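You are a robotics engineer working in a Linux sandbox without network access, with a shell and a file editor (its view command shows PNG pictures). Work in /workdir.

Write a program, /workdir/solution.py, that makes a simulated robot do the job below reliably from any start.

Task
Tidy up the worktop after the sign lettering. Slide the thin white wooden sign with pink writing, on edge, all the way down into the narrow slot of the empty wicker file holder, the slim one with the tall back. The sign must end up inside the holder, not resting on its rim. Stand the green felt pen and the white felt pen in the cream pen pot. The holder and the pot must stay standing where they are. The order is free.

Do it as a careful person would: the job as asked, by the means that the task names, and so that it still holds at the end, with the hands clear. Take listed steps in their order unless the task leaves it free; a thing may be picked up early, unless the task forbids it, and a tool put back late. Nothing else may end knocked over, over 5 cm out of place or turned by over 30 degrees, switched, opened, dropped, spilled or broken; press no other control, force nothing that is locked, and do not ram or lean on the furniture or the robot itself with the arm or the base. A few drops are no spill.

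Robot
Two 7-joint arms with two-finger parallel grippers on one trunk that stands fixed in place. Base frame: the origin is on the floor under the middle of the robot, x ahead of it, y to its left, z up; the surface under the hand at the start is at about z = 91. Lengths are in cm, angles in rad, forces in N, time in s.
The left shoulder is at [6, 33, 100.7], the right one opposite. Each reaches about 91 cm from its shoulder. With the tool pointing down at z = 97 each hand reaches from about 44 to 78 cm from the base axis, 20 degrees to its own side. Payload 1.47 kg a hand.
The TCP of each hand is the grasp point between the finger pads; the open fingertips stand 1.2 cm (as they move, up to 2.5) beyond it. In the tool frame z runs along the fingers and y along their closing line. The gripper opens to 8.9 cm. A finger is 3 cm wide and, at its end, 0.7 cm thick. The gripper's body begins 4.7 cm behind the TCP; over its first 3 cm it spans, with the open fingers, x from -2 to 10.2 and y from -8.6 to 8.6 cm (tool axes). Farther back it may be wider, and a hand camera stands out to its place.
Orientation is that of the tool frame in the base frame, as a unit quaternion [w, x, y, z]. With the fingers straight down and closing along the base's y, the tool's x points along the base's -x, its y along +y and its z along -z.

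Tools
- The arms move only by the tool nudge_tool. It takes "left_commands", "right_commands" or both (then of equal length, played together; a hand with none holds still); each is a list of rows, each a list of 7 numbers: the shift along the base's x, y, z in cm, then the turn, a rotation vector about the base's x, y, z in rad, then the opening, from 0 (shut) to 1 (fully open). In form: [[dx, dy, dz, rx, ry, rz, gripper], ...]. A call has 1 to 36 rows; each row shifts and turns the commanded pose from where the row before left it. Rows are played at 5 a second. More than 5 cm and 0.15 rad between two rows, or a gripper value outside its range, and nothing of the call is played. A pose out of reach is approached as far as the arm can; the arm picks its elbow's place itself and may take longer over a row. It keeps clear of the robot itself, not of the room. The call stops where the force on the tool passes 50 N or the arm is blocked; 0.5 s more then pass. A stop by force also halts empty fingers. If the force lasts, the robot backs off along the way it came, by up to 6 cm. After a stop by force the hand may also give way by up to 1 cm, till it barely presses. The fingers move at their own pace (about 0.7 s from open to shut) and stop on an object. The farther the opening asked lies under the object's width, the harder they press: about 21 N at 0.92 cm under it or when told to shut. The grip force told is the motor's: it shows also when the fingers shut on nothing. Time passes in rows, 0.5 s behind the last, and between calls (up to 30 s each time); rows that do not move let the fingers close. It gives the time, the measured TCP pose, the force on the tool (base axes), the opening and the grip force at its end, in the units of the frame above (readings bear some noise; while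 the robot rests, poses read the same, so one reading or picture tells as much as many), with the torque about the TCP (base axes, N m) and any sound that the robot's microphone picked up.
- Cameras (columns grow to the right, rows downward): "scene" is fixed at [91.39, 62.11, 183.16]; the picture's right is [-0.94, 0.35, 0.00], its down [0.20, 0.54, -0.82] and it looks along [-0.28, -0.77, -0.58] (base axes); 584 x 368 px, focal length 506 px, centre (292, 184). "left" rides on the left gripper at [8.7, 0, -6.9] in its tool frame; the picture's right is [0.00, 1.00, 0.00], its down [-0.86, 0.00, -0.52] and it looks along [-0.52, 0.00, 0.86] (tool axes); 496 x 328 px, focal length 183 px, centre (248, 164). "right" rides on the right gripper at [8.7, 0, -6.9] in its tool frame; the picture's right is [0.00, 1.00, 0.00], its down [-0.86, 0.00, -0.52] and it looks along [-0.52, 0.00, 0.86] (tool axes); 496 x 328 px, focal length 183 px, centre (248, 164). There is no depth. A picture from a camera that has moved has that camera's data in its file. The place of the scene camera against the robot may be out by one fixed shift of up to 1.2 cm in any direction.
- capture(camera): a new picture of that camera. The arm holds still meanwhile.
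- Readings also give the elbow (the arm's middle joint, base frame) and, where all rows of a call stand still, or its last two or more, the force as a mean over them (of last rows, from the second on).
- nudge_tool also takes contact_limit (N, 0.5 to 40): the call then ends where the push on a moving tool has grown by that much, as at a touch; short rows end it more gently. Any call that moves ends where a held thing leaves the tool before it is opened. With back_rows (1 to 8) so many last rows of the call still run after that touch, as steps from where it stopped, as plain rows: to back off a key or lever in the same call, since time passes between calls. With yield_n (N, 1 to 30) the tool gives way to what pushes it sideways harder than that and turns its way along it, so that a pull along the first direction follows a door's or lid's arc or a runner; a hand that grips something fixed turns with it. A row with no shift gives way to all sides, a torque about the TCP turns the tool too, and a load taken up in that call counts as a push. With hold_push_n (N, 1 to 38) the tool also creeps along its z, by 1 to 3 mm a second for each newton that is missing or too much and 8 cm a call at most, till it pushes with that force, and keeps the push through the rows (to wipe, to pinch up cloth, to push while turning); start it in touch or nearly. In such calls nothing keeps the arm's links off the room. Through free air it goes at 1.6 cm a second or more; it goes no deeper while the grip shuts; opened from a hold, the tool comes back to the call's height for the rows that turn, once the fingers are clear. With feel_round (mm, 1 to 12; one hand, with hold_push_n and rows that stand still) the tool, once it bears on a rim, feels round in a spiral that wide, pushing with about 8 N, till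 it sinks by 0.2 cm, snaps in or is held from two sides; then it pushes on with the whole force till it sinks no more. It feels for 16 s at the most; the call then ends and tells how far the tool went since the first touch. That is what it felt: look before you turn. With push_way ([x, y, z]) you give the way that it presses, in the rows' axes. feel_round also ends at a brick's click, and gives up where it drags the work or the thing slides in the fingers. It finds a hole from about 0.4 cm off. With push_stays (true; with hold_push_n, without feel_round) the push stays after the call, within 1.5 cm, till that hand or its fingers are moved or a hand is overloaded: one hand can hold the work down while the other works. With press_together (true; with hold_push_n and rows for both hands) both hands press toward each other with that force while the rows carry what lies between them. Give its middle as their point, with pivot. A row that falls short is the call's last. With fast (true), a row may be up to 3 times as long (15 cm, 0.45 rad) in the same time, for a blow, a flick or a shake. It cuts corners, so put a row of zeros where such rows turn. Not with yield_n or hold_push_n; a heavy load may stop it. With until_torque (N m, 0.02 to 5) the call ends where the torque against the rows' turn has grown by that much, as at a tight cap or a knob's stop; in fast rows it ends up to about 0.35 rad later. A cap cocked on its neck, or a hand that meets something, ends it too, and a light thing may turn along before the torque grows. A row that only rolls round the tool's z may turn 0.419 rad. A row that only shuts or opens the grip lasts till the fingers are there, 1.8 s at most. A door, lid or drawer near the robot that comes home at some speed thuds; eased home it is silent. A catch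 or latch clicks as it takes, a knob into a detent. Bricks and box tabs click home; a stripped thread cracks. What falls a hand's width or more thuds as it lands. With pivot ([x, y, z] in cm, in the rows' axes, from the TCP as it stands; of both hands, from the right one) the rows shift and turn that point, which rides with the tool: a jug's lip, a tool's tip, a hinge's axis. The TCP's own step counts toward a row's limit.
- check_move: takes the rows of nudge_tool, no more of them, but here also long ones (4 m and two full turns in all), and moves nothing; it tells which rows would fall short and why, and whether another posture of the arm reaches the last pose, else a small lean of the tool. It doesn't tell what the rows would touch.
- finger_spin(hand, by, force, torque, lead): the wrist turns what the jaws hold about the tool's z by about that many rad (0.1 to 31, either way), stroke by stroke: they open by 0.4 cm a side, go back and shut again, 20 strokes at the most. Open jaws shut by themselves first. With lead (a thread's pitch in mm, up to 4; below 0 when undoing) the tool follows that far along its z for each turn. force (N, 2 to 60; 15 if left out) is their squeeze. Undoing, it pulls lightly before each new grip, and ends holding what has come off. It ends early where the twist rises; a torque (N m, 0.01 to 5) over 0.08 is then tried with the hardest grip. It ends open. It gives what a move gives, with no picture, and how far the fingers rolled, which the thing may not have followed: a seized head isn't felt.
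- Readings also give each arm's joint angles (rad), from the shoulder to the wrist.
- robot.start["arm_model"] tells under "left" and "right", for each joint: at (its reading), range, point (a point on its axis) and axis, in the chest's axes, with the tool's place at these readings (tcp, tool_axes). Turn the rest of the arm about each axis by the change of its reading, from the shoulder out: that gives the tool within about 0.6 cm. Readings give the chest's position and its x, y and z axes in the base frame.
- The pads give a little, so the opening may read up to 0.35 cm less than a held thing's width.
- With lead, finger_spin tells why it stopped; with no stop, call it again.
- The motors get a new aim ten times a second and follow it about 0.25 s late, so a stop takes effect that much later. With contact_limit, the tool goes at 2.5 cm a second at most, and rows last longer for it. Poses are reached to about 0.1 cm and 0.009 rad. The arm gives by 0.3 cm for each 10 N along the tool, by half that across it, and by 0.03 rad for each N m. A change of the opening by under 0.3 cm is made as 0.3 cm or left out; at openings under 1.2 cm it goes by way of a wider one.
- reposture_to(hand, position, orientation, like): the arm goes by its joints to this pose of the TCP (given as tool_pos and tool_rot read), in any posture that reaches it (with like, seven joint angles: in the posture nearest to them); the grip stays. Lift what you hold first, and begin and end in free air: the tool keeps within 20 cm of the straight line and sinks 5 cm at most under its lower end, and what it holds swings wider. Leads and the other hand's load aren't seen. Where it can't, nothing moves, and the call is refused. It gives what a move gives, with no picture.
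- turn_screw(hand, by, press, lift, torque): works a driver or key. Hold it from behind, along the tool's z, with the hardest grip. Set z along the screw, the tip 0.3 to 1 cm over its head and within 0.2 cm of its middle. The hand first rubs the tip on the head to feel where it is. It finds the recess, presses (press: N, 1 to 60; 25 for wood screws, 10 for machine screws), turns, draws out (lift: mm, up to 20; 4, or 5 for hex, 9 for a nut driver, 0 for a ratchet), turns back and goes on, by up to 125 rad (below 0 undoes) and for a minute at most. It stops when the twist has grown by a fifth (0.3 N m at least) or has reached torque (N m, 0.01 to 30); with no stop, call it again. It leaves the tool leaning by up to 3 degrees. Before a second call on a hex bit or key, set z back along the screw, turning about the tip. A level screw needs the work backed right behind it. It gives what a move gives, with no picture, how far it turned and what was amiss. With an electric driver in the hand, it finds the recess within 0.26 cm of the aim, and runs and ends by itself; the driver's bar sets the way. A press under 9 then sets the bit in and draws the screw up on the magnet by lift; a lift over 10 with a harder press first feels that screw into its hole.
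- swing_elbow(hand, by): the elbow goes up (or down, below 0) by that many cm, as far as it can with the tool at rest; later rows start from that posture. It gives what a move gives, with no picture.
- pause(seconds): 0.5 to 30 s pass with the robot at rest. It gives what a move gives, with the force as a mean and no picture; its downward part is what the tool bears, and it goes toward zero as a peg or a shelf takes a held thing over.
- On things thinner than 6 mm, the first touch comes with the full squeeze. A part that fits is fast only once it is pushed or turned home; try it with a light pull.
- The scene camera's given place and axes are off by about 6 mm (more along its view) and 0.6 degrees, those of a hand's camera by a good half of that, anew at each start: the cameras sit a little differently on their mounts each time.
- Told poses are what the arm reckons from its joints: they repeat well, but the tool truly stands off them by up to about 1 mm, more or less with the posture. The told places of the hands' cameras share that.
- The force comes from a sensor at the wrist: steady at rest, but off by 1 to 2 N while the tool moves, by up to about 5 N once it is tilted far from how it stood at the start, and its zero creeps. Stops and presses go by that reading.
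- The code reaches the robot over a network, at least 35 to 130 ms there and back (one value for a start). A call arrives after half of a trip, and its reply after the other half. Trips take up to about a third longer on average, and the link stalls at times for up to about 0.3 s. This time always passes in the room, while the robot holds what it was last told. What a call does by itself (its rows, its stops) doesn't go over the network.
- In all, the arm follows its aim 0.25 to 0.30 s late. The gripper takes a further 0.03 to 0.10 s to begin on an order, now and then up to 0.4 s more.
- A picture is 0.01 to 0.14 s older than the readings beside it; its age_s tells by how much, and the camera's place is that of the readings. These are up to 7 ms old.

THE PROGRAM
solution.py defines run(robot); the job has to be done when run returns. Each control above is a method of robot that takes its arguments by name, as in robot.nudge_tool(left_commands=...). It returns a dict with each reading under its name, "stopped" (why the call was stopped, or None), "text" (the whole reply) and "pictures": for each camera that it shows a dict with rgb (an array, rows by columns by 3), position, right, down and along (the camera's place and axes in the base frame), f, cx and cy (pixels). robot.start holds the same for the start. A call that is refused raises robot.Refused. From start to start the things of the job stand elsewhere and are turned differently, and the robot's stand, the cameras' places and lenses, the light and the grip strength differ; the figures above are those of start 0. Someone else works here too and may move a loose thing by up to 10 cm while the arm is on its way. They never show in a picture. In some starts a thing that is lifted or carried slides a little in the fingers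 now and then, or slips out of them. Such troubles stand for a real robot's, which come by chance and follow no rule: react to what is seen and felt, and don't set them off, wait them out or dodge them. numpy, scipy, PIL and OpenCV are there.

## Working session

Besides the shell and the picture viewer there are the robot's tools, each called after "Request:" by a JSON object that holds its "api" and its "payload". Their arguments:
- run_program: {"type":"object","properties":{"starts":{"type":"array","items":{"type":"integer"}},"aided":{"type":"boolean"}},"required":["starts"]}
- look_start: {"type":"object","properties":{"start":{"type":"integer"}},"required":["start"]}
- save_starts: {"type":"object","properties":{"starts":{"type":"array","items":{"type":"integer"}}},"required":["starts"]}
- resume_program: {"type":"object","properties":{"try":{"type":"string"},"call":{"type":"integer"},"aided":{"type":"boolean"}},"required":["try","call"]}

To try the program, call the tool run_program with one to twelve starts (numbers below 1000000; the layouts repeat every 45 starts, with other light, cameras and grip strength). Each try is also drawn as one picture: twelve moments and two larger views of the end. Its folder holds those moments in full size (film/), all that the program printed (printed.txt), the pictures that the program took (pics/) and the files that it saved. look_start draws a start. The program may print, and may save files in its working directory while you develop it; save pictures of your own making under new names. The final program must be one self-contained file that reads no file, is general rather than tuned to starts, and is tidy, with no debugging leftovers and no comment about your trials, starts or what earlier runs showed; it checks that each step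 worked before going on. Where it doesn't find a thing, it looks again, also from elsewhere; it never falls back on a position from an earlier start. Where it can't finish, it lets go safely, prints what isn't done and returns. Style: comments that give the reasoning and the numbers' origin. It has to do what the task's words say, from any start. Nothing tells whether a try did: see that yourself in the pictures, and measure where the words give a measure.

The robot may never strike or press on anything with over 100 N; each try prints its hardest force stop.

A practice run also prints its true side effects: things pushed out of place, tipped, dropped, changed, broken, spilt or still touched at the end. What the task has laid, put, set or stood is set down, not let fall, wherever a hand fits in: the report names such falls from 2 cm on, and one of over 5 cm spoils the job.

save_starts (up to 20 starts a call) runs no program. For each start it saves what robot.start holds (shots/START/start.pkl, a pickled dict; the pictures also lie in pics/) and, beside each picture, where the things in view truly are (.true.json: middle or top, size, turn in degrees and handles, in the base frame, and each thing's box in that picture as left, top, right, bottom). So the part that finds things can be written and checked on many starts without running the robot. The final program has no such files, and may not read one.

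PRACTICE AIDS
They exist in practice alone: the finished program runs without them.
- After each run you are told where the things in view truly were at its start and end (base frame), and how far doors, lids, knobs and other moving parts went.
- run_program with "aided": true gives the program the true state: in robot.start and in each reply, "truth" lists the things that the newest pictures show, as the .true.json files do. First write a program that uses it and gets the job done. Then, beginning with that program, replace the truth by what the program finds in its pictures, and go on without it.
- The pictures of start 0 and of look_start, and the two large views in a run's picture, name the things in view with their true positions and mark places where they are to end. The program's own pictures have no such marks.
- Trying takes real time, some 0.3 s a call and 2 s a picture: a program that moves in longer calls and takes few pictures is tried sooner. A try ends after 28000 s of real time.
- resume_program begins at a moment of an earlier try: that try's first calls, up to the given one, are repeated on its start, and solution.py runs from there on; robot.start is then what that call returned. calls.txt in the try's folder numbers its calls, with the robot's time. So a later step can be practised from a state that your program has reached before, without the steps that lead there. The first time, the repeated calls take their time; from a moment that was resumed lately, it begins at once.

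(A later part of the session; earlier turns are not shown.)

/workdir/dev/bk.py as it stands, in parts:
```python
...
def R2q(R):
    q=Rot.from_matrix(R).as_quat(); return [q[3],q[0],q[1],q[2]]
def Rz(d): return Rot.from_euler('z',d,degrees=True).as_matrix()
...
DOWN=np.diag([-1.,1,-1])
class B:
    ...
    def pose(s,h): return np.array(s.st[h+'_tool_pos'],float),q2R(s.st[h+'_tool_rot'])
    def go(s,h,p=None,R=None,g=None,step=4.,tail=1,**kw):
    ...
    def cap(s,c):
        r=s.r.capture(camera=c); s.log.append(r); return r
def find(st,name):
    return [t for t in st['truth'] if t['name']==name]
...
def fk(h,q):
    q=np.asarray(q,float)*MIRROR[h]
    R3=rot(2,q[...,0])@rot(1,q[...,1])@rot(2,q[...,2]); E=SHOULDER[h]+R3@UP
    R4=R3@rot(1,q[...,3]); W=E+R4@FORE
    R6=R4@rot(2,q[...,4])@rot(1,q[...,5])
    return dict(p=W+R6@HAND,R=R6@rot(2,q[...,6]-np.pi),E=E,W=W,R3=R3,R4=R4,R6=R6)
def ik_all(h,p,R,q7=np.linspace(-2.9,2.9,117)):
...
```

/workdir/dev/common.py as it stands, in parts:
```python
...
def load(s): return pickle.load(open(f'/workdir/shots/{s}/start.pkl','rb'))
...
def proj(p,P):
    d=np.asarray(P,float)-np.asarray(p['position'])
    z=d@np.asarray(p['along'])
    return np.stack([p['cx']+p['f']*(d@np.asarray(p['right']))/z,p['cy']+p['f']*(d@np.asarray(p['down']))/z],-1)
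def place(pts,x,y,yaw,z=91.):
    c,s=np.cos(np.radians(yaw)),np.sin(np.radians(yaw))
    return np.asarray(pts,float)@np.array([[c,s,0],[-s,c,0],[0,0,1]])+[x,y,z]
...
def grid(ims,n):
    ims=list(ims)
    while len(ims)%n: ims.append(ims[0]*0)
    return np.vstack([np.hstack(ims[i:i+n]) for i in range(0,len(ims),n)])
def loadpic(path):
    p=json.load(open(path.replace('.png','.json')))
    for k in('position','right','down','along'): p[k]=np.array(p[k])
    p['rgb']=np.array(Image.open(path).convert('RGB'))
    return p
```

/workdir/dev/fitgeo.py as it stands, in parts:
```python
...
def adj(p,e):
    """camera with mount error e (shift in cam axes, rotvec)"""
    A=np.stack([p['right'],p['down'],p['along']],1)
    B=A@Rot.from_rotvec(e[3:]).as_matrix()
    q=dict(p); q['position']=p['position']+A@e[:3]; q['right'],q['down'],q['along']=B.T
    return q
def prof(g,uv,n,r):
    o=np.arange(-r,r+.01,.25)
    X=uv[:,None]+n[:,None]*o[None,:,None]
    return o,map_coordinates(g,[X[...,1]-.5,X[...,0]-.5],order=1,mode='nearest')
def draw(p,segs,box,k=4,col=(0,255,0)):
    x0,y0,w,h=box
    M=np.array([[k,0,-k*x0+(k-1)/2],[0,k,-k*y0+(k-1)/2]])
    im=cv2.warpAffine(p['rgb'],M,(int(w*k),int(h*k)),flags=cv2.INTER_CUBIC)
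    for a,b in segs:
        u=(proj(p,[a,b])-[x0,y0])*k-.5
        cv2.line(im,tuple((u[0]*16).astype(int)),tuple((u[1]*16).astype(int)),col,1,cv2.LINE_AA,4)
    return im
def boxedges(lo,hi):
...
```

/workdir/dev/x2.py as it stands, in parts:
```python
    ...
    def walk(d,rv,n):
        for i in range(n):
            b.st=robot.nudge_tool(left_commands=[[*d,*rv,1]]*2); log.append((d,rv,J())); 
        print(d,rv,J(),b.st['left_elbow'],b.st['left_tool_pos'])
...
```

Request:
{"api": "run_program", "payload": {"starts": [78], "aided": true}}

```text
start 78: the program ran to its end; ended at 105 s after 95 calls; force stops 0; side effects: none; picture: runs/008_start78/film.png
truly, at the start (base frame, cm): felt pen middle [45.5, -21.0, 91.5], turned 0.0 degrees; band pot top [82.8, -9.3, 91.4], turned -174.0 degrees; felt pen middle [42.0, -17.1, 91.5], turned 0.0 degrees; wooden plaque middle [59.3, 29.2, 98.7], turned -172.0 degrees; leaflet basket top [33.5, 9.4, 91.6], turned -57.0 degrees; leaflet basket middle [33.5, 9.4, 105.8], turned -57.0 degrees
truly, at the end (base frame, cm): felt pen middle [45.5, -21.0, 91.5], turned 0.0 degrees; band pot top [82.8, -9.3, 91.4], turned -174.0 degrees; felt pen middle [42.0, -17.1, 91.5], turned 0.0 degrees; wooden plaque middle [59.3, 29.2, 98.7], turned -172.0 degrees; leaflet basket top [33.5, 9.4, 91.6], turned -57.0 degrees; leaflet basket middle [33.5, 9.4, 105.8], turned -57.0 degrees
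 chest axes: [[1.0, 0.0, 0.0], [0.0, 1.0, 0.0001], [0.0, -0.0001, 1.0]]
rep [ 0.52 -0.5  -0.01  1.69 -0.01  1.95  2.6 ] [ 0.55 -0.5  -0.03  1.69 -0.01  1.94  2.61] 18.3 [30.01, 20.0, 124.03] None chest axes: [[1.0, 0.0, 0.0], [0.0, 1.0, 0.0], [0.0, 0.0, 1.0]]
rep [ 0.79 -0.41  0.01  1.56  0.01  1.99  1.85] [ 0.79 -0.41  0.02  1.56  0.    1.99  1.84] 20.2 [25.97, 11.96, 125.95] None chest axes: [[1.0, 0.0, 0.0], [0.0, 1.0, 0.0], [0.0, 0.0, 1.0]]
rep [ 0.94 -0.27 -0.08  1.49  0.16  1.94  1.5 ] [ 0.88 -0.27 -0.03  1.49  0.18  1.95  1.48] 21.6 [24.99, 4.99, 125.04] None chest axes: [[1.0, -0.0001, 0.0], [0.0001, 1.0, 0.0], [0.0, 0.0, 1.0]]
rep [ 0.07 -0.62  0.03  1.84  0.02  1.93  0.1 ] [ 0.07 -0.63  0.02  1.84  0.02  1.92  0.1 ] 24.2 [29.99, 30.07, 121.98] None chest axes: [[1.0, 0.0, 0.0001], [0.0, 1.0, 0.0], [-0.0001, 0.0, 1.0]]
[0, 0, 0] [0, 0, 0] [ 0.07 -0.63  0.02  1.84  0.02  1.92  0.1 ] [-6.91, 33.82, 127.51] [30.01, 30.03, 122.0]
[2, 0, 0] [0, 0, 0] [0.06 0.01 0.01 1.28 0.   1.84 0.07] [11.62, 32.6, 129.91] [50.04, 29.98, 121.98]
[0, 2, 0] [0, 0, 0] [-0.19  0.14 -0.21  1.13  0.03  1.87 -0.39] [14.71, 35.78, 128.98] [49.92, 50.03, 122.02]
[0, 0, -2] [0, 0, 0] [-0.17 -0.02 -0.19  1.68 -0.    1.48 -0.37] [10.39, 34.78, 130.1] [50.01, 49.98, 110.06]
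[0, 0, 0] [0, 0, 0.1] [-0.18 -0.02 -0.18  1.68 -0.    1.48  0.64] [10.39, 34.78, 130.1] [50.0, 49.96, 109.99]
[0, 0, 0] [0, 0, -0.1] [-0.17 -0.02 -0.2   1.68  0.    1.48 -1.37] [10.39, 34.78, 130.1] [50.0, 49.97, 110.01]
[0, 0, 0] [0, 0, 0.1] [-0.17 -0.02 -0.19  1.68 -0.    1.48 -0.36] [10.39, 34.78, 130.1] [50.02, 49.97, 110.01]
[0, 0, 0] [0, -0.1, 0] [ 0.47 -0.78 -0.75  2.71  0.55 -0.15 -1.05] [-8.32, 44.2, 124.19] [50.02, 49.97, 110.05]
[2, 0, 0] [0, 0, 0] [ 1.91 -0.52 -1.94  1.93  0.5  -0.22 -0.96] [15.99, 46.6, 125.21] [73.99, 50.07, 109.99]
[-2, 0, 0] [0, 0, 0] [ 0.46 -0.78 -0.77  2.72  0.43 -0.16 -0.94] [-8.48, 44.21, 124.2] [49.96, 49.94, 109.95]
[ 0.46 -0.78 -0.77  2.72  0.42 -0.16 -0.94] [-8.41, 44.31, 124.19] chest axes: [[1.0, 0.0, 0.0], [0.0, 1.0, 0.0], [0.0, 0.0, 1.0]]
[0, 0, 0] [0, 0, 0] [ 0.46 -0.78 -0.77  2.72  0.42 -0.16 -0.94] [-8.41, 44.31, 124.19] [50.01, 49.97, 109.97]
[1, 0, 0] [0, 0, 0] [ 1.   -0.57 -1.17  2.44  0.4  -0.27 -0.9 ] [2.39, 47.61, 126.41] [59.99, 50.02, 110.0]
[-1, 0, 0] [0, 0, 0] [ 0.46 -0.78 -0.78  2.73  0.38 -0.16 -0.91] [-8.5, 44.2, 124.2] [50.0, 49.94, 109.94]
[0, 0, 0] [0, 0.1, 0] [-0.14 -0.02 -0.23  1.68 -0.    1.48 -0.36] [10.28, 34.8, 130.1] [49.97, 49.99, 110.04]
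```

```bash
cd /workdir; head -12 runs/008_start78/printed.txt | cut -c1-900; ls runs/008_start78/pics | grep png | tr '\n' ' '; python3 - <<'E'
import pickle,numpy as np
np.set_printoptions(precision=2,suppress=True,linewidth=200)
L=pickle.load(open('runs/008_start78/walk.pkl','rb'))
for d,rv,q in L[35:50]: print(d,rv,q)
E
```

```text
go left [ 32.  33. 125.] err [0.03 0.07 0.02] 0.16 F [0.1, 0.0, 0.2] open 8.87 0.0 None []
{'stopped': None, 'text': 'left hand would fall short: row 2 (row 2: the arm is stretched; short by 40.8 cm and 0.0 rad; no clear posture reaches the last pose from here)', 'left hand would fall short': 'row 2 (row 2: the arm is stretched; short by 40.8 cm and 0.0 rad; no clear posture reaches the last pose from here)', 'truth': [{'name': 'felt pen', 'centre': [45.5, -21.0, 91.5], 'size': [1.1, 1.1, 14.2], 'yaw': 0.0, 'tilt': 89, 'foot_top_z': [90.9, 92.1]}, {'name': 'band pot', 'top': [82.8, -9.3, 91.4], 'size': [5.0, 5.0], 'yaw': -174.0}, {'name': 'felt pen', 'centre': [42.0, -17.1, 91.5], 'size': [1.1, 1.1, 14.2], 'yaw': 0.0, 'tilt': 89, 'foot_top_z': [90.9, 92.1]}, {'name': 'wooden plaque', 'centre': [59.3, 29.2, 98.7], 'size': [18.0, 4.0, 15.3], 'yaw': -172.0, 'tilt': 0, 'foot_top_z': [91.0, 106.3]}, {'name': 'leaflet basket', 'top': [33.5, 9.4, 91.6], 'size': [7.2, 19.7], 'yaw': -5
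{'stopped': None, 'text': 'every row is in reach', 'every row is in reach': '', 'truth': [{'name': 'felt pen', 'centre': [45.5, -21.0, 91.5], 'size': [1.1, 1.1, 14.2], 'yaw': 0.0, 'tilt': 89, 'foot_top_z': [90.9, 92.1]}, {'name': 'band pot', 'top': [82.8, -9.3, 91.4], 'size': [5.0, 5.0], 'yaw': -174.0}, {'name': 'felt pen', 'centre': [42.0, -17.1, 91.5], 'size': [1.1, 1.1, 14.2], 'yaw': 0.0, 'tilt': 89, 'foot_top_z': [90.9, 92.1]}, {'name': 'wooden plaque', 'centre': [59.3, 29.2, 98.7], 'size': [18.0, 4.0, 15.3], 'yaw': -172.0, 'tilt': 0, 'foot_top_z': [91.0, 106.3]}, {'name': 'leaflet basket', 'top': [33.5, 9.4, 91.6], 'size': [7.2, 19.7], 'yaw': -57.0}, {'name': 'leaflet basket', 'centre': [33.5, 9.4, 105.8], 'size': [10.4, 22.9, 29.6], 'yaw': -57.0, 'tilt': 0, 'foot_top_z': [91.0, 120.6]}], 'pictures': {}}
rep [ 0.07 -0.62  0.03  1.84  0.02  1.93  0.1 ] [ 0.04 -0.63  0.04  1.84  0.02  1.92  0.09] 6.0 [30.03, 29.96, 121.95] None chest axes: [[1.0, 0.0, 0.0], [0.0, 1.0, 0.0], [0.0, 0.0, 1.0]]
rep [ 0.77 -0.45  0.02  1.66  0.01  1.93 -0.25] [ 0.76 -0.45  0.03  1.66  0.02  1.93 -0.26] 7.9 [25.99, 11.97, 124.01] None chest axes: [[1.0, 0.0, 0.0], [0.0, 1.0, 0.0], [0.0, 0.0, 1.0]]
rep [ 0.73 -0.61  0.01  1.83  0.01  1.92 -1.35] [ 0.73 -0.61  0.01  1.83  0.01  1.92 -1.35] 10.2 [24.02, 16.01, 122.04] None chest axes: [[1.0, 0.0, 0.0], [0.0, 1.0, 0.0], [0.0, 0.0, 1.0]]
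rep [ 1.05 -0.41 -0.01  1.7  -0.    1.86 -2.1 ] [ 1.03 -0.41  0.01  1.7   0.    1.85 -2.11] 12.1 [21.97, 5.91, 121.98] None chest axes: [[1.0, 0.0, 0.0], [0.0, 1.0, 0.0001], [0.0, -0.0001, 1.0]]
rep [ 0.52 -0.5  -0.01  1.69 -0.01  1.95  2.6 ] [ 0.55 -0.5  -0.03  1.69 -0.01  1.94  2.61] 18.3 [30.01, 20.0, 124.03] None chest axes: [[1.0, 0.0, 0.0], [0.0, 1.0, 0.0], [0.0, 0.0, 1.0]]
rep [ 0.79 -0.41  0.01  1.56  0.01  1.99  1.85] [ 0.79 -0.41  0.02  1.56  0.    1.99  1.84] 20.2 [25.97, 11.96, 125.95] None chest axes: [[1.0, 0.0, 0.0], [0.0, 1.0, 0.0], [0.0, 0.0, 1.0]]
rep [ 0.94 -0.27 -0.08  1.49  0.16  1.94  1.5 ] [ 0.88 -0.27 -0.03  1.49  0.18  1.95  1.48] 21.6 [24.99, 4.99, 125.04] None chest axes: [[1.0, -0.0001, 0.0], [0.0001, 1.0, 0.0], [0.0, 0.0, 1.0]]
rep [ 0.07 -0.62  0.03  1.84  0.02  1.93  0.1 ] [ 0.07 -0.63  0.02  1.84  0.02  1.92  0.1 ] 24.2 [29.99, 30.07, 121.98] None chest axes: [[1.0, 0.0, 0.0001], [0.0, 1.0, 0.0], [-0.0001, 0.0, 1.0]]
[0, 0, 0] [0, 0, 0] [ 0.07 -0.63  0.02  1.84  0.02  1.92  0.1 ] [-6.91, 33.82, 127.51] [30.01, 30.03, 122.0]
000_left.png 000_right.png 000_scene.png 006_left.png 008_left.png 009_scene.png 011_left.png 013_left.png 016_left.png 017_scene.png 019_left.png 021_left.png 024_left.png [0, 0, 0] [0, 0, 0.1] [-0.17 -0.02 -0.19  1.68 -0.    1.48 -0.36]
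[0, 0, 0] [0, -0.1, 0] [-0.18 -0.18 -0.2   1.9   0.04  1.23 -0.39]
[0, 0, 0] [0, -0.1, 0] [-0.18 -0.32 -0.22  2.11  0.1   0.98 -0.44]
[0, 0, 0] [0, -0.1, 0] [-0.16 -0.44 -0.26  2.3   0.19  0.72 -0.53]
[0, 0, 0] [0, -0.1, 0] [-0.08 -0.53 -0.33  2.46  0.32  0.46 -0.66]
[0, 0, 0] [0, -0.1, 0] [ 0.12 -0.62 -0.48  2.6   0.48  0.18 -0.85]
[0, 0, 0] [0, -0.1, 0] [ 0.47 -0.78 -0.75  2.71  0.55 -0.15 -1.05]
[2, 0, 0] [0, 0, 0] [ 0.68 -0.69 -0.9   2.6   0.53 -0.22 -1.03]
[2, 0, 0] [0, 0, 0] [ 0.91 -0.61 -1.07  2.49  0.51 -0.26 -1.01]
[2, 0, 0] [0, 0, 0] [ 1.14 -0.56 -1.26  2.37  0.49 -0.28 -0.99]
[2, 0, 0] [0, 0, 0] [ 1.38 -0.52 -1.47  2.23  0.48 -0.28 -0.97]
[2, 0, 0] [0, 0, 0] [ 1.64 -0.51 -1.7   2.09  0.48 -0.26 -0.96]
[2, 0, 0] [0, 0, 0] [ 1.91 -0.52 -1.94  1.93  0.5  -0.22 -0.96]
[-2, 0, 0] [0, 0, 0] [ 1.65 -0.51 -1.7   2.09  0.47 -0.26 -0.95]
[-2, 0, 0] [0, 0, 0] [ 1.38 -0.52 -1.47  2.24  0.45 -0.28 -0.94]
```

```bash
cd /workdir; cat > /tmp/a.py <<'E'
import sys; sys.path.insert(0,'dev')
from common import *
from bk import *
from scipy.optimize import least_squares
np.set_printoptions(precision=3,suppress=True,linewidth=200)
def jac(h,q):
    Q=np.tile(q,(8,1)); Q[1:]+=np.eye(7)*1e-5; f=fk(h,Q)
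    return np.vstack([((f['p'][1:]-f['p'][0])/1e-5).T/100,(Rot.from_matrix(f['R'][1:]@f['R'][0].T).as_rotvec()/1e-5).T])
L=pickle.load(open('runs/008_start78/walk.pkl','rb'))
h='left'
# null-space component of every step
for i in range(1,len(L)):
    qa,qb=L[i-1][2],L[i][2]; n=np.linalg.svd(jac(h,(qa+qb)/2))[2][-1]; n*=np.sign(n[2])
    if i%2==0 and np.linalg.norm(qb-qa)>.02: print(i,L[i][0],L[i][1],qb.round(2),'|dq|',np.linalg.norm(qb-qa).round(3),'null',(n@(qb-qa)).round(3))
E
python3 /tmp/a.py; grep -E "joint angles|tool_pos" runs/005_start12/printed.txt | grep left
```

```text
4 [2, 0, 0] [0, 0, 0] [ 0.07 -0.39  0.02  1.68  0.01  1.85  0.08] |dq| 0.157 null 0.001
6 [2, 0, 0] [0, 0, 0] [ 0.06 -0.13  0.01  1.44  0.    1.83  0.07] |dq| 0.189 null -0.001
8 [0, 2, 0] [0, 0, 0] [ 0.01  0.01 -0.04  1.29  0.    1.84 -0.02] |dq| 0.113 null 0.001
10 [0, 2, 0] [0, 0, 0] [-0.08  0.04 -0.13  1.24  0.01  1.85 -0.21] |dq| 0.122 null -0.001
12 [0, 2, 0] [0, 0, 0] [-0.19  0.14 -0.21  1.13  0.03  1.87 -0.39] |dq| 0.146 null 0.001
14 [0, 0, -2] [0, 0, 0] [-0.18  0.01 -0.2   1.53  0.    1.6  -0.37] |dq| 0.23 null 0.002
16 [0, 0, 0] [0, 0, 0.1] [-0.18 -0.02 -0.19  1.68 -0.    1.48 -0.16] |dq| 0.205 null 0.001
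18 [0, 0, 0] [0, 0, 0.1] [-0.18 -0.02 -0.19  1.68 -0.    1.48  0.24] |dq| 0.2 null 0.001
20 [0, 0, 0] [0, 0, 0.1] [-0.18 -0.02 -0.18  1.68 -0.    1.48  0.64] |dq| 0.203 null 0.001
22 [0, 0, 0] [0, 0, -0.1] [-0.18 -0.02 -0.19  1.68 -0.    1.48  0.23] |dq| 0.206 null 0.0
24 [0, 0, 0] [0, 0, -0.1] [-0.18 -0.02 -0.19  1.68 -0.    1.48 -0.16] |dq| 0.201 null 0.0
26 [0, 0, 0] [0, 0, -0.1] [-0.17 -0.02 -0.2   1.68 -0.    1.48 -0.56] |dq| 0.201 null 0.0
28 [0, 0, 0] [0, 0, -0.1] [-0.17 -0.02 -0.2   1.68  0.    1.48 -0.96] |dq| 0.197 null 0.002
30 [0, 0, 0] [0, 0, -0.1] [-0.17 -0.02 -0.2   1.68  0.    1.48 -1.37] |dq| 0.196 null -0.001
32 [0, 0, 0] [0, 0, 0.1] [-0.17 -0.02 -0.2   1.68 -0.    1.48 -0.96] |dq| 0.203 null 0.0
34 [0, 0, 0] [0, 0, 0.1] [-0.17 -0.02 -0.19  1.68 -0.    1.48 -0.57] |dq| 0.194 null 0.0
36 [0, 0, 0] [0, -0.1, 0] [-0.18 -0.18 -0.2   1.9   0.04  1.23 -0.39] |dq| 0.37 null -0.001
38 [0, 0, 0] [0, -0.1, 0] [-0.16 -0.44 -0.26  2.3   0.19  0.72 -0.52] |dq| 0.362 null -0.0
40 [0, 0, 0] [0, -0.1, 0] [ 0.12 -0.62 -0.48  2.6   0.48  0.18 -0.86] |dq| 0.488 null 0.001
42 [2, 0, 0] [0, 0, 0] [ 0.68 -0.69 -0.9   2.6   0.53 -0.22 -1.03] |dq| 0.303 null -0.013
44 [2, 0, 0] [0, 0, 0] [ 1.14 -0.56 -1.26  2.37  0.49 -0.28 -0.99] |dq| 0.331 null -0.015
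46 [2, 0, 0] [0, 0, 0] [ 1.64 -0.51 -1.7   2.09  0.48 -0.26 -0.96] |dq| 0.377 null -0.012
48 [-2, 0, 0] [0, 0, 0] [ 1.65 -0.51 -1.7   2.09  0.47 -0.26 -0.95] |dq| 0.392 null -0.009
50 [-2, 0, 0] [0, 0, 0] [ 1.13 -0.55 -1.26  2.38  0.44 -0.28 -0.94] |dq| 0.362 null -0.014
52 [-2, 0, 0] [0, 0, 0] [ 0.67 -0.68 -0.9   2.62  0.43 -0.22 -0.94] |dq| 0.31 null -0.012
58 [1, 0, 0] [0, 0, 0] [ 0.67 -0.68 -0.91  2.62  0.42 -0.22 -0.93] |dq| 0.152 null -0.004
60 [1, 0, 0] [0, 0, 0] [ 0.89 -0.61 -1.07  2.5   0.4  -0.26 -0.92] |dq| 0.153 null -0.003
62 [-1, 0, 0] [0, 0, 0] [ 0.89 -0.61 -1.08  2.5   0.39 -0.26 -0.91] |dq| 0.16 null -0.007
64 [-1, 0, 0] [0, 0, 0] [ 0.67 -0.68 -0.91  2.62  0.39 -0.22 -0.91] |dq| 0.147 null -0.006
66 [-1, 0, 0] [0, 0, 0] [ 0.46 -0.78 -0.78  2.73  0.38 -0.16 -0.91] |dq| 0.148 null -0.004
68 [0, 0, 0] [0, 0.1, 0] [-0.05 -0.53 -0.35  2.46  0.28  0.46 -0.63] |dq| 0.47 null 0.075
70 [0, 0, 0] [0, 0.1, 0] [-0.14 -0.32 -0.25  2.1   0.09  0.98 -0.43] |dq| 0.365 null 0.001
72 [0, 0, 0] [0, 0.1, 0] [-0.14 -0.02 -0.23  1.68 -0.    1.48 -0.36] |dq| 0.378 null 0.002
left_tool_pos: [35.59, 16.35, 128.01]
left_joint angles: [1.059, -0.23, -0.407, 1.312, -0.101, 2.04, -2.525]
dict_keys(['stopped', 'text', 't', 'left_tool_pos', 'left_tool_rot', 'left_contact_force', 'left_torque', 'left_opening', 'left_grasp_force', 'left_joint angles', 'left_elbow', 'right_tool_pos', 'right_tool_rot', 'right_contact_force', 'right_torque', 'right_opening', 'right_grasp_force', 'right_joint angles', 'right_elbow', "left joints allow a turn about the tool's z of", 'chest position', 'chest axes', 'truth', 'pictures'])
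left_tool_pos: [41.06, 19.23, 106.27]
left_joint angles: [2.288, -1.395, -0.831, 1.993, -1.038, 2.129, -2.33]
left_tool_pos: [41.02, 19.28, 112.24]
left_joint angles: [2.342, -1.267, -0.771, 1.812, -0.976, 2.199, -2.354]
```

```bash
cd /workdir; cat > /tmp/b.py <<'E'
import sys; sys.path.insert(0,'/workdir/dev')
from fitgeo import *
pics=[loadpic(f'runs/008_start78/pics/{n}_left.png') for n in ['000','006','008','011','013','016','019','021']]
HP=(33.5,9.4,-57)
def rect(p,z,k=20,e=np.zeros(6)):
    X,Y=np.meshgrid(np.arange(-7*k,7*k)/k,np.arange(13*k,-13*k,-1)/k)
    uv=proj(adj(p,e),place(np.stack([X,Y,0*X+z],-1),*HP)).astype(np.float32)-.5
    return cv2.remap(p['rgb'],uv[...,0],uv[...,1],cv2.INTER_CUBIC)
ims=[]
for p in pics[1:]:
    im=rect(p,13.0,16)
    for x in(-5,-4,4,5): cv2.line(im,(112+16*x,0),(112+16*x,999),(0,255,0),1)
    for y in(-11,-10,8,9): cv2.line(im,(0,208-16*y),(999,208-16*y),(0,255,0),1)
    ims.append(im)
top=np.hstack(ims); bot=np.hstack([pics[i]['rgb'] for i in(2,3,6)])
Image.fromarray(np.vstack([top,cv2.resize(bot,(top.shape[1],int(328*top.shape[1]/bot.shape[1])))])).save('dev/m.png')
E
python3 /tmp/b.py
```

```text
(no output)
```

View /workdir/dev/m.png

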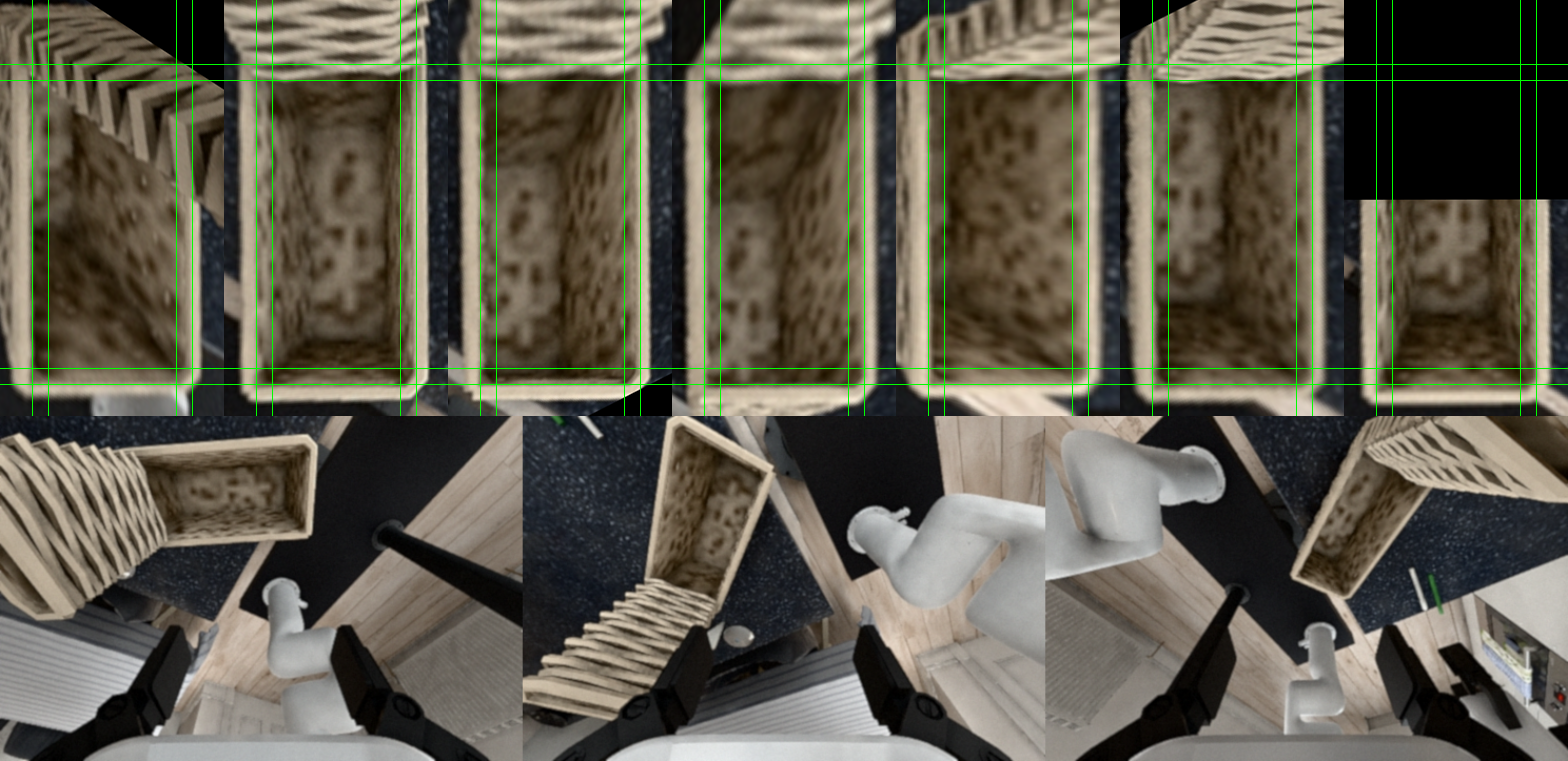

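```bash
cd /workdir; cat > /tmp/b.py <<'E'
import sys; sys.path.insert(0,'/workdir/dev')
from fitgeo import *
pics=[loadpic(f'runs/008_start78/pics/{n}_left.png') for n in ['000','006','008','011','013','016','019','021']]
def model(x):
    xi,xo,yi,yo,z0,z1,bx,b0,b1,bz,bb=x[:11]
    E=[]
    for lo,hi,ax in [([xi,-10,z0],[xo,7,z1],1),([-xo,-10,z0],[-xi,7,z1],1),([-4,-yo,z0],[4,-yi,z1],0)]:
        E+=[e for e in boxedges(lo,hi) if abs(e[1]-e[0])[ax]>1]
    y,z=np.eye(3)[1:]; xx=np.eye(3)[0]
    E.append((np.array([-4,b0,bb]),np.array([4,b0,bb]),-y,-z))
    E+=[e for e in boxedges([-bx,b0,bb],[bx,b1,bz]) if e[1][2]>20]
    return E
x=np.array([4.8,5.6,11,11.9,12.4,13.2,5.3,8.2,11.5,29.8,13, 0,0,0, 0,0,0,0,0,0.]); x0=x.copy()
def W(P,x): return place(P,33.5+x[11],9.4+x[12],-57+x[13])
ts=np.linspace(.1,.9,16)[:,None]
for r in (4,3,2,2,1.5):
    obs=[]; E=model(x)
    for i,p0 in enumerate(pics):
        p=adj(p0,x[14:]); g=cv2.GaussianBlur(p['rgb'].astype(np.float32).mean(2),(0,0),.5)
        cl=place(p['position']-[33.5,9.4,91],0,0,57,0)
        for j,(a,b,n1,n2) in enumerate(E):
            if ((cl-a)@n1>0)==((cl-a)@n2>0): continue
            P=W(a+(b-a)*ts,x)
            if ((P-p['position'])@p['along']).min()<3: continue
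            uv=proj(p,P); t=uv[-1]-uv[0]; t/=np.linalg.norm(t); n=np.array([-t[1],t[0]])
            if n@(proj(p,W([a+(b-a)*.1+.1*(n1+n2)],x))[0]-uv[0])<0: n=-n
            o,v=prof(g,uv,np.tile(n,(len(uv),1)),r+.5)
            sc=v[:,:-4]-v[:,4:]; k=sc.argmax(1); ok=(sc.max(1)>12)&(uv>3).all(1)&(uv<[490,290]).all(1)
            obs.append((i,j,ok,uv+n*o[2:-2][k][:,None],n))
    def res(x):
        E=model(x); out=[]; ps=[adj(p,x[14:]) for p in pics]
        for i,j,ok,tg,n in obs:
            u=proj(ps[i],W(E[j][:2],x)); t=u[1]-u[0]; t/=np.linalg.norm(t)
            out.append(((tg-u[0])@[-t[1],t[0]])[ok])
        return np.concatenate(out+[np.tile(x[11:14]/[.03,.03,.3]/5,25),x[14:17]/.3,x[17:]/.006,(x-x0)[:11]/1])
    s=least_squares(res,x,loss='cauchy',f_scale=.5); x=s.x
print('xi,xo,yi,yo,z0,z1,bx,b0,b1,bz,bb',x[:11],x[11:14],x[14:17],np.degrees(x[17:]),np.median(abs(s.fun)))
E=model(x); ims=[]
for p in [pics[1],pics[2],pics[5]]:
    p=adj(p,x[14:]); q=proj(p,W([[0,2,17]],x))[0]; w=260
    ims.append(draw(p,[W(e[:2],x) for e in E],(q[0]-w/2,q[1]-w/2,w,w),2))
Image.fromarray(grid(ims,3)).save('dev/m.png')
E
python3 /tmp/b.py
cat > dev/x3.py <<'E'
def best(h,p,R):
    Q=ik_all(h,np.array(p,float),R)
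    f=fk(h,Q); c=-f['E'][:,2]+3*abs(Q[:,6])+10*abs(Q[:,2])+5*abs(Q[:,4])
    return Q[c.argmin()]
def run(robot):
    b=B(robot); h='left'
    np.set_printoptions(precision=2,suppress=True,linewidth=200)
    b.go(h,[30,33,125],g=0,tail=4)
    hp=np.array([33.5,9.4,91]); H=Rz(-57)
    R=H@Rz(90)@DOWN   # tool x = holder -y: camera away from the tall back
    p=hp+H@[0,-4,31]
    b.st=robot.reposture_to(hand=h,position=list(map(float,p)),orientation=R2q(R),like=list(map(float,best(h,p,R))))
    def probe(x,y,zlo,R=R):
        b.go(h,hp+H@[x,y,17.5],R); b.go(h,hp+H@[x,y,zlo+2.5],R,step=.4,contact_limit=1.5)
        print('PROBE',x,y,'tip z',(b.pose(h)[0][2]-91-2.5).round(2),b.st['stopped'] is not None,b.st['left_contact_force'])
        b.go(h,b.pose(h)[0]*[1,1,0]+[0,0,91+17.5],R)
    for x in (5,3.8,3.5,3.2,2.9,2.6): probe(x,-2,11)
    for x in (-5,-3.8,-3.5,-3.2,-2.9,-2.6): probe(x,-2,11)
    for y in (-11,-9.6,-9.3,-9,-8.7,-8.4,-8.1): probe(0,y,11)
    probe(0,-2,2)
    b.go(h,p); r=b.cap(h); print([t for t in r['truth'] if 'bask' in t['name']])
E
cat dev/bk.py dev/x3.py > solution.py
```

```text
xi,xo,yi,yo,z0,z1,bx,b0,b1,bz,bb [ 4.95  5.99 11.22 12.2  13.34 12.95  5.25  8.67 11.14 30.03 12.78] [ 0.   -0.01  0.17] [-0.02  0.15 -0.49] [ 0.07 -0.07  0.39] 0.2871716609200678
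```

View /workdir/dev/m.png

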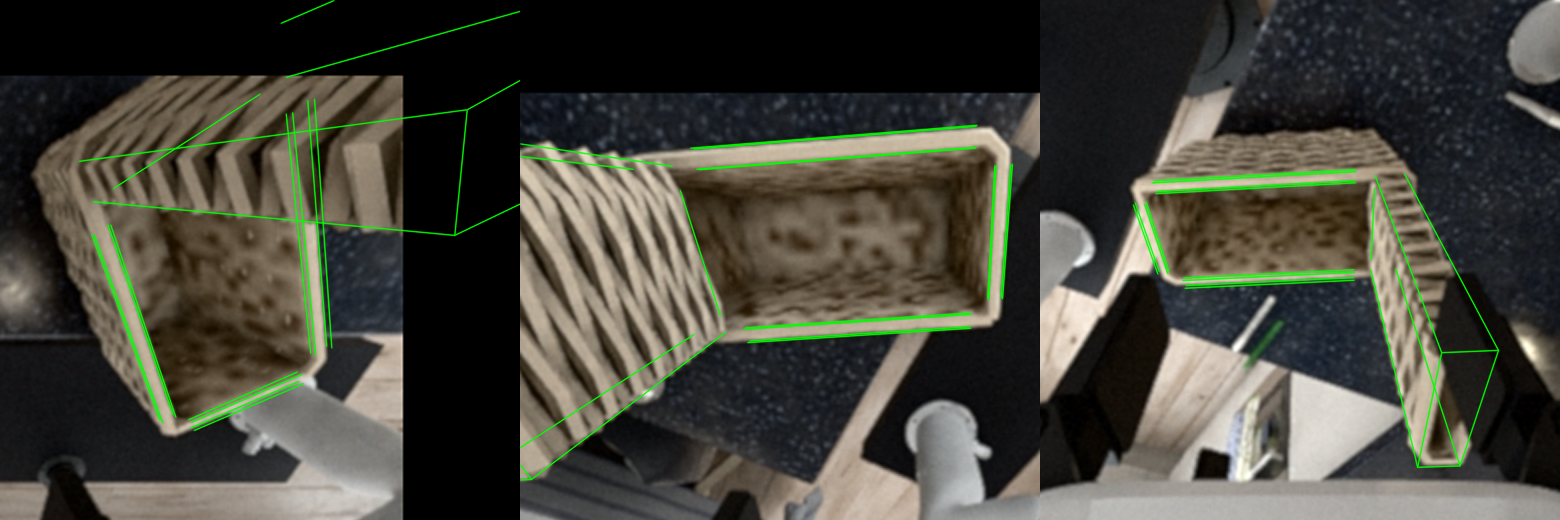

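Request:
{"api": "run_program", "payload": {"starts": [78], "aided": true}}

```text
start 78: the program ran to its end; ended at 109 s after 64 calls; force stops 0; side effects: none; picture: runs/009_start78/film.png
truly, at the start (base frame, cm): felt pen middle [45.5, -21.0, 91.5], turned 0.0 degrees; band pot top [82.8, -9.3, 91.4], turned -174.0 degrees; felt pen middle [42.0, -17.1, 91.5], turned 0.0 degrees; wooden plaque middle [59.3, 29.2, 98.7], turned -172.0 degrees; leaflet basket top [33.5, 9.4, 91.6], turned -57.0 degrees; leaflet basket middle [33.5, 9.4, 105.8], turned -57.0 degrees
truly, at the end (base frame, cm): felt pen middle [45.5, -21.0, 91.5], turned 0.0 degrees; band pot top [82.8, -9.3, 91.4], turned -174.0 degrees; felt pen middle [42.0, -17.1, 91.5], turned 0.0 degrees; wooden plaque middle [59.3, 29.2, 98.7], turned -172.0 degrees; leaflet basket top [33.5, 9.4, 91.6], turned -57.0 degrees; leaflet basket middle [33.5, 9.4, 105.8], turned -57.0 degrees
8.5] err [-0.01  0.01  0.03] 0.26 F [0.0, -0.1, 0.2] open 0.0 17.4 None []
go left [ 25.7   4.3 104.5] err [ 0.03  0.01 -0.04] 0.32 F [-0.1, 0.0, 0.2] open 0.0 18.1 None []
PROBE 0 -9.3 tip z 10.96 False [-0.1, 0.0, 0.2]
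go left [ 25.7   4.3 108.5] err [-0.04  0.02  0.05] 0.32 F [-0.1, -0.1, -0.1] open 0.0 18.3 None []
go left [ 26.    4.5 108.5] err [-0.03 -0.07 -0.04] 0.26 F [-0.1, -0.1, 0.0] open 0.0 18.1 None []
go left [ 26.    4.5 104.5] err [-0.    0.05 -0.04] 0.26 F [-0.3, 0.2, 0.2] open 0.0 17.9 None []
PROBE 0 -9 tip z 10.96 False [-0.3, 0.2, 0.2]
go left [ 26.    4.6 108.5] err [ 0.06 -0.01  0.04] 0.32 F [-0.1, 0.0, 0.0] open 0.0 18.0 None []
go left [ 26.2   4.7 108.5] err [-0.01 -0.02  0.02] 0.28 F [0.0, -0.4, 0.5] open 0.0 17.8 None []
go left [ 26.2   4.7 104.5] err [-0.    0.03 -0.09] 0.15 F [0.0, 0.0, 0.4] open 0.0 18.0 None []
PROBE 0 -8.7 tip z 10.91 False [0.0, 0.0, 0.4]
go left [ 26.2   4.7 108.5] err [-0.05  0.01  0.04] 0.29 F [0.0, 0.0, -0.1] open 0.0 18.1 None []
go left [ 26.5   4.8 108.5] err [ 0.08 -0.01 -0.09] 0.27 F [0.0, 0.1, 0.1] open 0.0 18.3 None []
go left [ 26.5   4.8 104.5] err [-0.07 -0.04  0.08] 0.39 F [-0.1, 0.0, 0.4] open 0.0 18.6 None []
PROBE 0 -8.4 tip z 11.08 False [-0.1, 0.0, 0.4]
go left [ 26.4   4.8 108.5] err [-0.03  0.07 -0.03] 0.28 F [0.0, -0.2, 0.1] open 0.0 17.9 None []
go left [ 26.7   5.  108.5] err [ 0.   -0.04  0.04] 0.28 F [-0.1, 0.1, 0.4] open 0.0 18.7 None []
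go left [ 26.7   5.  104.5] err [-0.02 -0.05 -0.04] 0.45 F [-0.1, 0.0, 0.2] open 0.0 17.4 None []
PROBE 0 -8.1 tip z 10.96 False [-0.1, 0.0, 0.2]
go left [ 26.7   4.9 108.5] err [ 0.03  0.07 -0.05] 0.53 F [-0.1, 0.1, 0.2] open 0.0 18.5 None []
go left [ 31.8   8.3 108.5] err [ 0.02 -0.03  0.01] 0.34 F [0.0, 0.1, 0.2] open 0.0 17.6 None []
go left [31.8  8.3 95.5] err [-0.   -0.09  4.78] 0.23 F [-0.3, 0.2, 0.6] open 0.0 17.6 stopped in row 23 (left hand): the force on the tool changed by as much as was asked; the commanded pose now lies on the row's line, as far along as the tool got []
PROBE 0 -2 tip z 6.78 True [-0.3, 0.2, 0.6]
go left [ 31.8   8.2 108.5] err [0.01 0.03 0.  ] 0.26 F [0.1, 0.2, 0.1] open 0.0 18.0 None []
go left [ 30.1   7.2 122. ] err [-0.04  0.01 -0.01] 0.11 F [-0.1, 0.0, 0.1] open 0.0 17.4 None []
[{'name': 'leaflet basket', 'top': [33.5, 9.4, 91.6], 'size': [7.2, 19.7], 'yaw': -57.0}, {'name': 'leaflet basket', 'centre': [33.5, 9.4, 105.8], 'size': [10.4, 22.9, 29.6], 'yaw': -57.0, 'tilt': 0, 'foot_top_z': [91.0, 120.6]}]
```

```bash
cd /workdir; grep -B1 PROBE runs/009_start78/printed.txt | grep -v '^--' | paste - - | sed -E 's/go left \[[^]]*\] //; s/open.*(PROBE)/\1/' | cut -c1-150
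```

```text
err [-0.01 -0.03  1.72] 0.11 F [-0.1, 0.1, 0.6] PROBE 5 -2 tip z 12.72 True [-0.1, 0.1, 0.6]
err [-0.02 -0.    0.93] 0.11 F [-0.1, 0.1, 0.3] PROBE 3.8 -2 tip z 11.93 True [-0.1, 0.1, 0.3]
err [ 0.03 -0.02  0.94] 0.11 F [-0.1, 0.1, 0.4] PROBE 3.5 -2 tip z 11.94 True [-0.1, 0.1, 0.4]
err [ 0.01  0.01 -0.02] 0.11 F [0.0, 0.1, 0.2] PROBE 3.2 -2 tip z 10.98 False [0.0, 0.1, 0.2]
err [-0.    0.01  0.07] 0.26 F [0.0, 0.1, 0.6] PROBE 2.9 -2 tip z 11.07 False [0.0, 0.1, 0.6]
err [-0.05 -0.    0.02] 0.26 F [0.0, 0.1, 0.3] PROBE 2.6 -2 tip z 11.02 False [0.0, 0.1, 0.3]
err [-0.02 -0.04  1.71] 0.25 F [0.2, 0.0, 0.4] PROBE -5 -2 tip z 12.71 True [0.2, 0.0, 0.4]
err [-0.03  0.01  0.95] 0.25 F [-0.1, 0.3, 0.5] PROBE -3.8 -2 tip z 11.95 True [-0.1, 0.3, 0.5]
err [-0.07 -0.01  0.94] 0.23 F [0.1, 0.1, 0.3] PROBE -3.5 -2 tip z 11.94 True [0.1, 0.1, 0.3]
err [ 0.   -0.03 -0.02] 0.11 F [-0.2, -0.1, 0.5] PROBE -3.2 -2 tip z 10.98 False [-0.2, -0.1, 0.5]
err [ 0.02 -0.01 -0.06] 0.32 F [0.0, 0.2, 0.3] PROBE -2.9 -2 tip z 10.94 False [0.0, 0.2, 0.3]
err [ 0.   -0.   -0.01] 0.26 F [0.0, 0.2, 0.2] PROBE -2.6 -2 tip z 10.99 False [0.0, 0.2, 0.2]
err [0.05 0.   1.71] 0.36 F [-0.4, 0.1, 0.7] PROBE 0 -11 tip z 12.71 True [-0.4, 0.1, 0.7]
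err [0.02 0.04 1.73] 0.16 F [-0.2, 0.1, 0.7] PROBE 0 -9.6 tip z 12.73 True [-0.2, 0.1, 0.7]
err [ 0.03  0.01 -0.04] 0.32 F [-0.1, 0.0, 0.2] PROBE 0 -9.3 tip z 10.96 False [-0.1, 0.0, 0.2]
err [-0.    0.05 -0.04] 0.26 F [-0.3, 0.2, 0.2] PROBE 0 -9 tip z 10.96 False [-0.3, 0.2, 0.2]
err [-0.    0.03 -0.09] 0.15 F [0.0, 0.0, 0.4] PROBE 0 -8.7 tip z 10.91 False [0.0, 0.0, 0.4]
err [-0.07 -0.04  0.08] 0.39 F [-0.1, 0.0, 0.4] PROBE 0 -8.4 tip z 11.08 False [-0.1, 0.0, 0.4]
err [-0.02 -0.05 -0.04] 0.45 F [-0.1, 0.0, 0.2] PROBE 0 -8.1 tip z 10.96 False [-0.1, 0.0, 0.2]
err [-0.   -0.09  4.78] 0.23 F [-0.3, 0.2, 0.6] PROBE 0 -2 tip z 6.78 True [-0.3, 0.2, 0.6]
```

```bash
cd /workdir; cat > dev/x4.py <<'E'
def best(h,p,R):
    Q=ik_all(h,np.array(p,float),R)
    if not len(Q): return None,1e9
    f=fk(h,Q); c=-f['E'][:,2]+30*np.maximum(abs(Q[:,6])-2,0)+10*abs(Q[:,2])+5*abs(Q[:,4])+50*np.maximum(Q[:,3]-2.4,0)
    return Q[c.argmin()],c.min()
def frame(z,y):
    z=np.array(z,float);z/=np.linalg.norm(z);y=np.array(y,float);y/=np.linalg.norm(y); return np.stack([np.cross(y,z),y,z],1)
def run(robot):
    b=B(robot); h='left'
    np.set_printoptions(precision=2,suppress=True,linewidth=200)
    t=find(robot.start,'wooden plaque')[0]; sp=np.array([*t['centre'][:2],91]); S=Rz(t['yaw'])
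    def show(tag):
        r=b.cap(h); t=find(r,'wooden plaque')
        if not t: t=find(b.cap('scene'),'wooden plaque')
        t=t[0]; p,R=b.pose(h)
        print('##',tag,'in tool',R.T@(t['centre']-p),'z',t['centre'][2],'yaw',t['yaw'],'tilt',t['tilt'],'open',b.st[h+'_opening'],b.st[h+'_grasp_force'],b.st[h+'_contact_force'],b.st['stopped'])
    K=np.array([0,.4,13.7]); u=np.array([0,.615,.788]); n=np.array([0,.788,-.615]); X=np.array([1.,0,0])
    s60,c60=np.sin(1.05),np.cos(1.05)
    V={-71:('G1 down',[0,1.2,14.0],[0,0,-1],X,.5),
       -78:('G1 along neck',K+.3*u,-u,X,.5),
       -144:('G1 pitch60',K+1.0*u+1.3*np.array([0,s60,-c60])+[0,0,.9],[0,s60,-c60],X,.5),
       153:('G2 along neck',K,-u,n,.3),
       -123:('G2 sideways',K+1.5*u+1.2*X,s60*X-c60*u,n,.3),
       172:('G3 corner',[8,-1.68,6.6],[0,0,-1],[0,1,0],.3),
       -61:('G1 pitch60 back',K+1.0*u+1.3*np.array([0,-s60,-c60])+[0,0,.9],[0,-s60,-c60],X,.5)}
    name,tip,z,y,g=V[t['yaw']]
    opts=[]
    for s in(1,-1):
        R=S@frame(z,s*np.array(y)); p=sp+S@np.array(tip)-2.47*R[:,2]; pre=p-8*R[:,2]+[0,0,3]
        q,c=best(h,pre,R); opts.append((c+(0 if R[2,0]>-.1 else 100),q,p,pre,R))
    c,q,p,pre,R=min(opts,key=lambda o:o[0]); print('##',name,c,q)
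    b.go(h,[28,30,124],g=g)
    b.st=robot.reposture_to(hand=h,position=list(map(float,pre+[0,0,5])),orientation=R2q(R),like=list(map(float,q)))
    b.go(h,p-6*R[:,2],R); b.go(h,p,R,step=1); show('at')
    b.go(h,g=0,tail=4); show('shut')
    b.go(h,p+[0,0,2],R,step=.5); show('lift2')
    b.go(h,p+[0,0,12],R,step=2); show('lift12'); b.cap('scene')
    b.go(h,p+[-6,6,12],Rz(20)@R,step=3); show('move')
    b.go(h,p+[0,0,12],R,step=3); show('back')
    b.st=robot.pause(seconds=5); show('wait')
    b.go(h,p+[0,0,1.5],R,step=2); b.go(h,p+[0,0,-.6],R,step=.3,contact_limit=1.5); show('down')
    b.go(h,g=g,tail=4); show('open')
    b.go(h,p-6*R[:,2],R,step=1); show('away')
E
cat dev/bk.py dev/x4.py > solution.py
```

```text
(no output)
```

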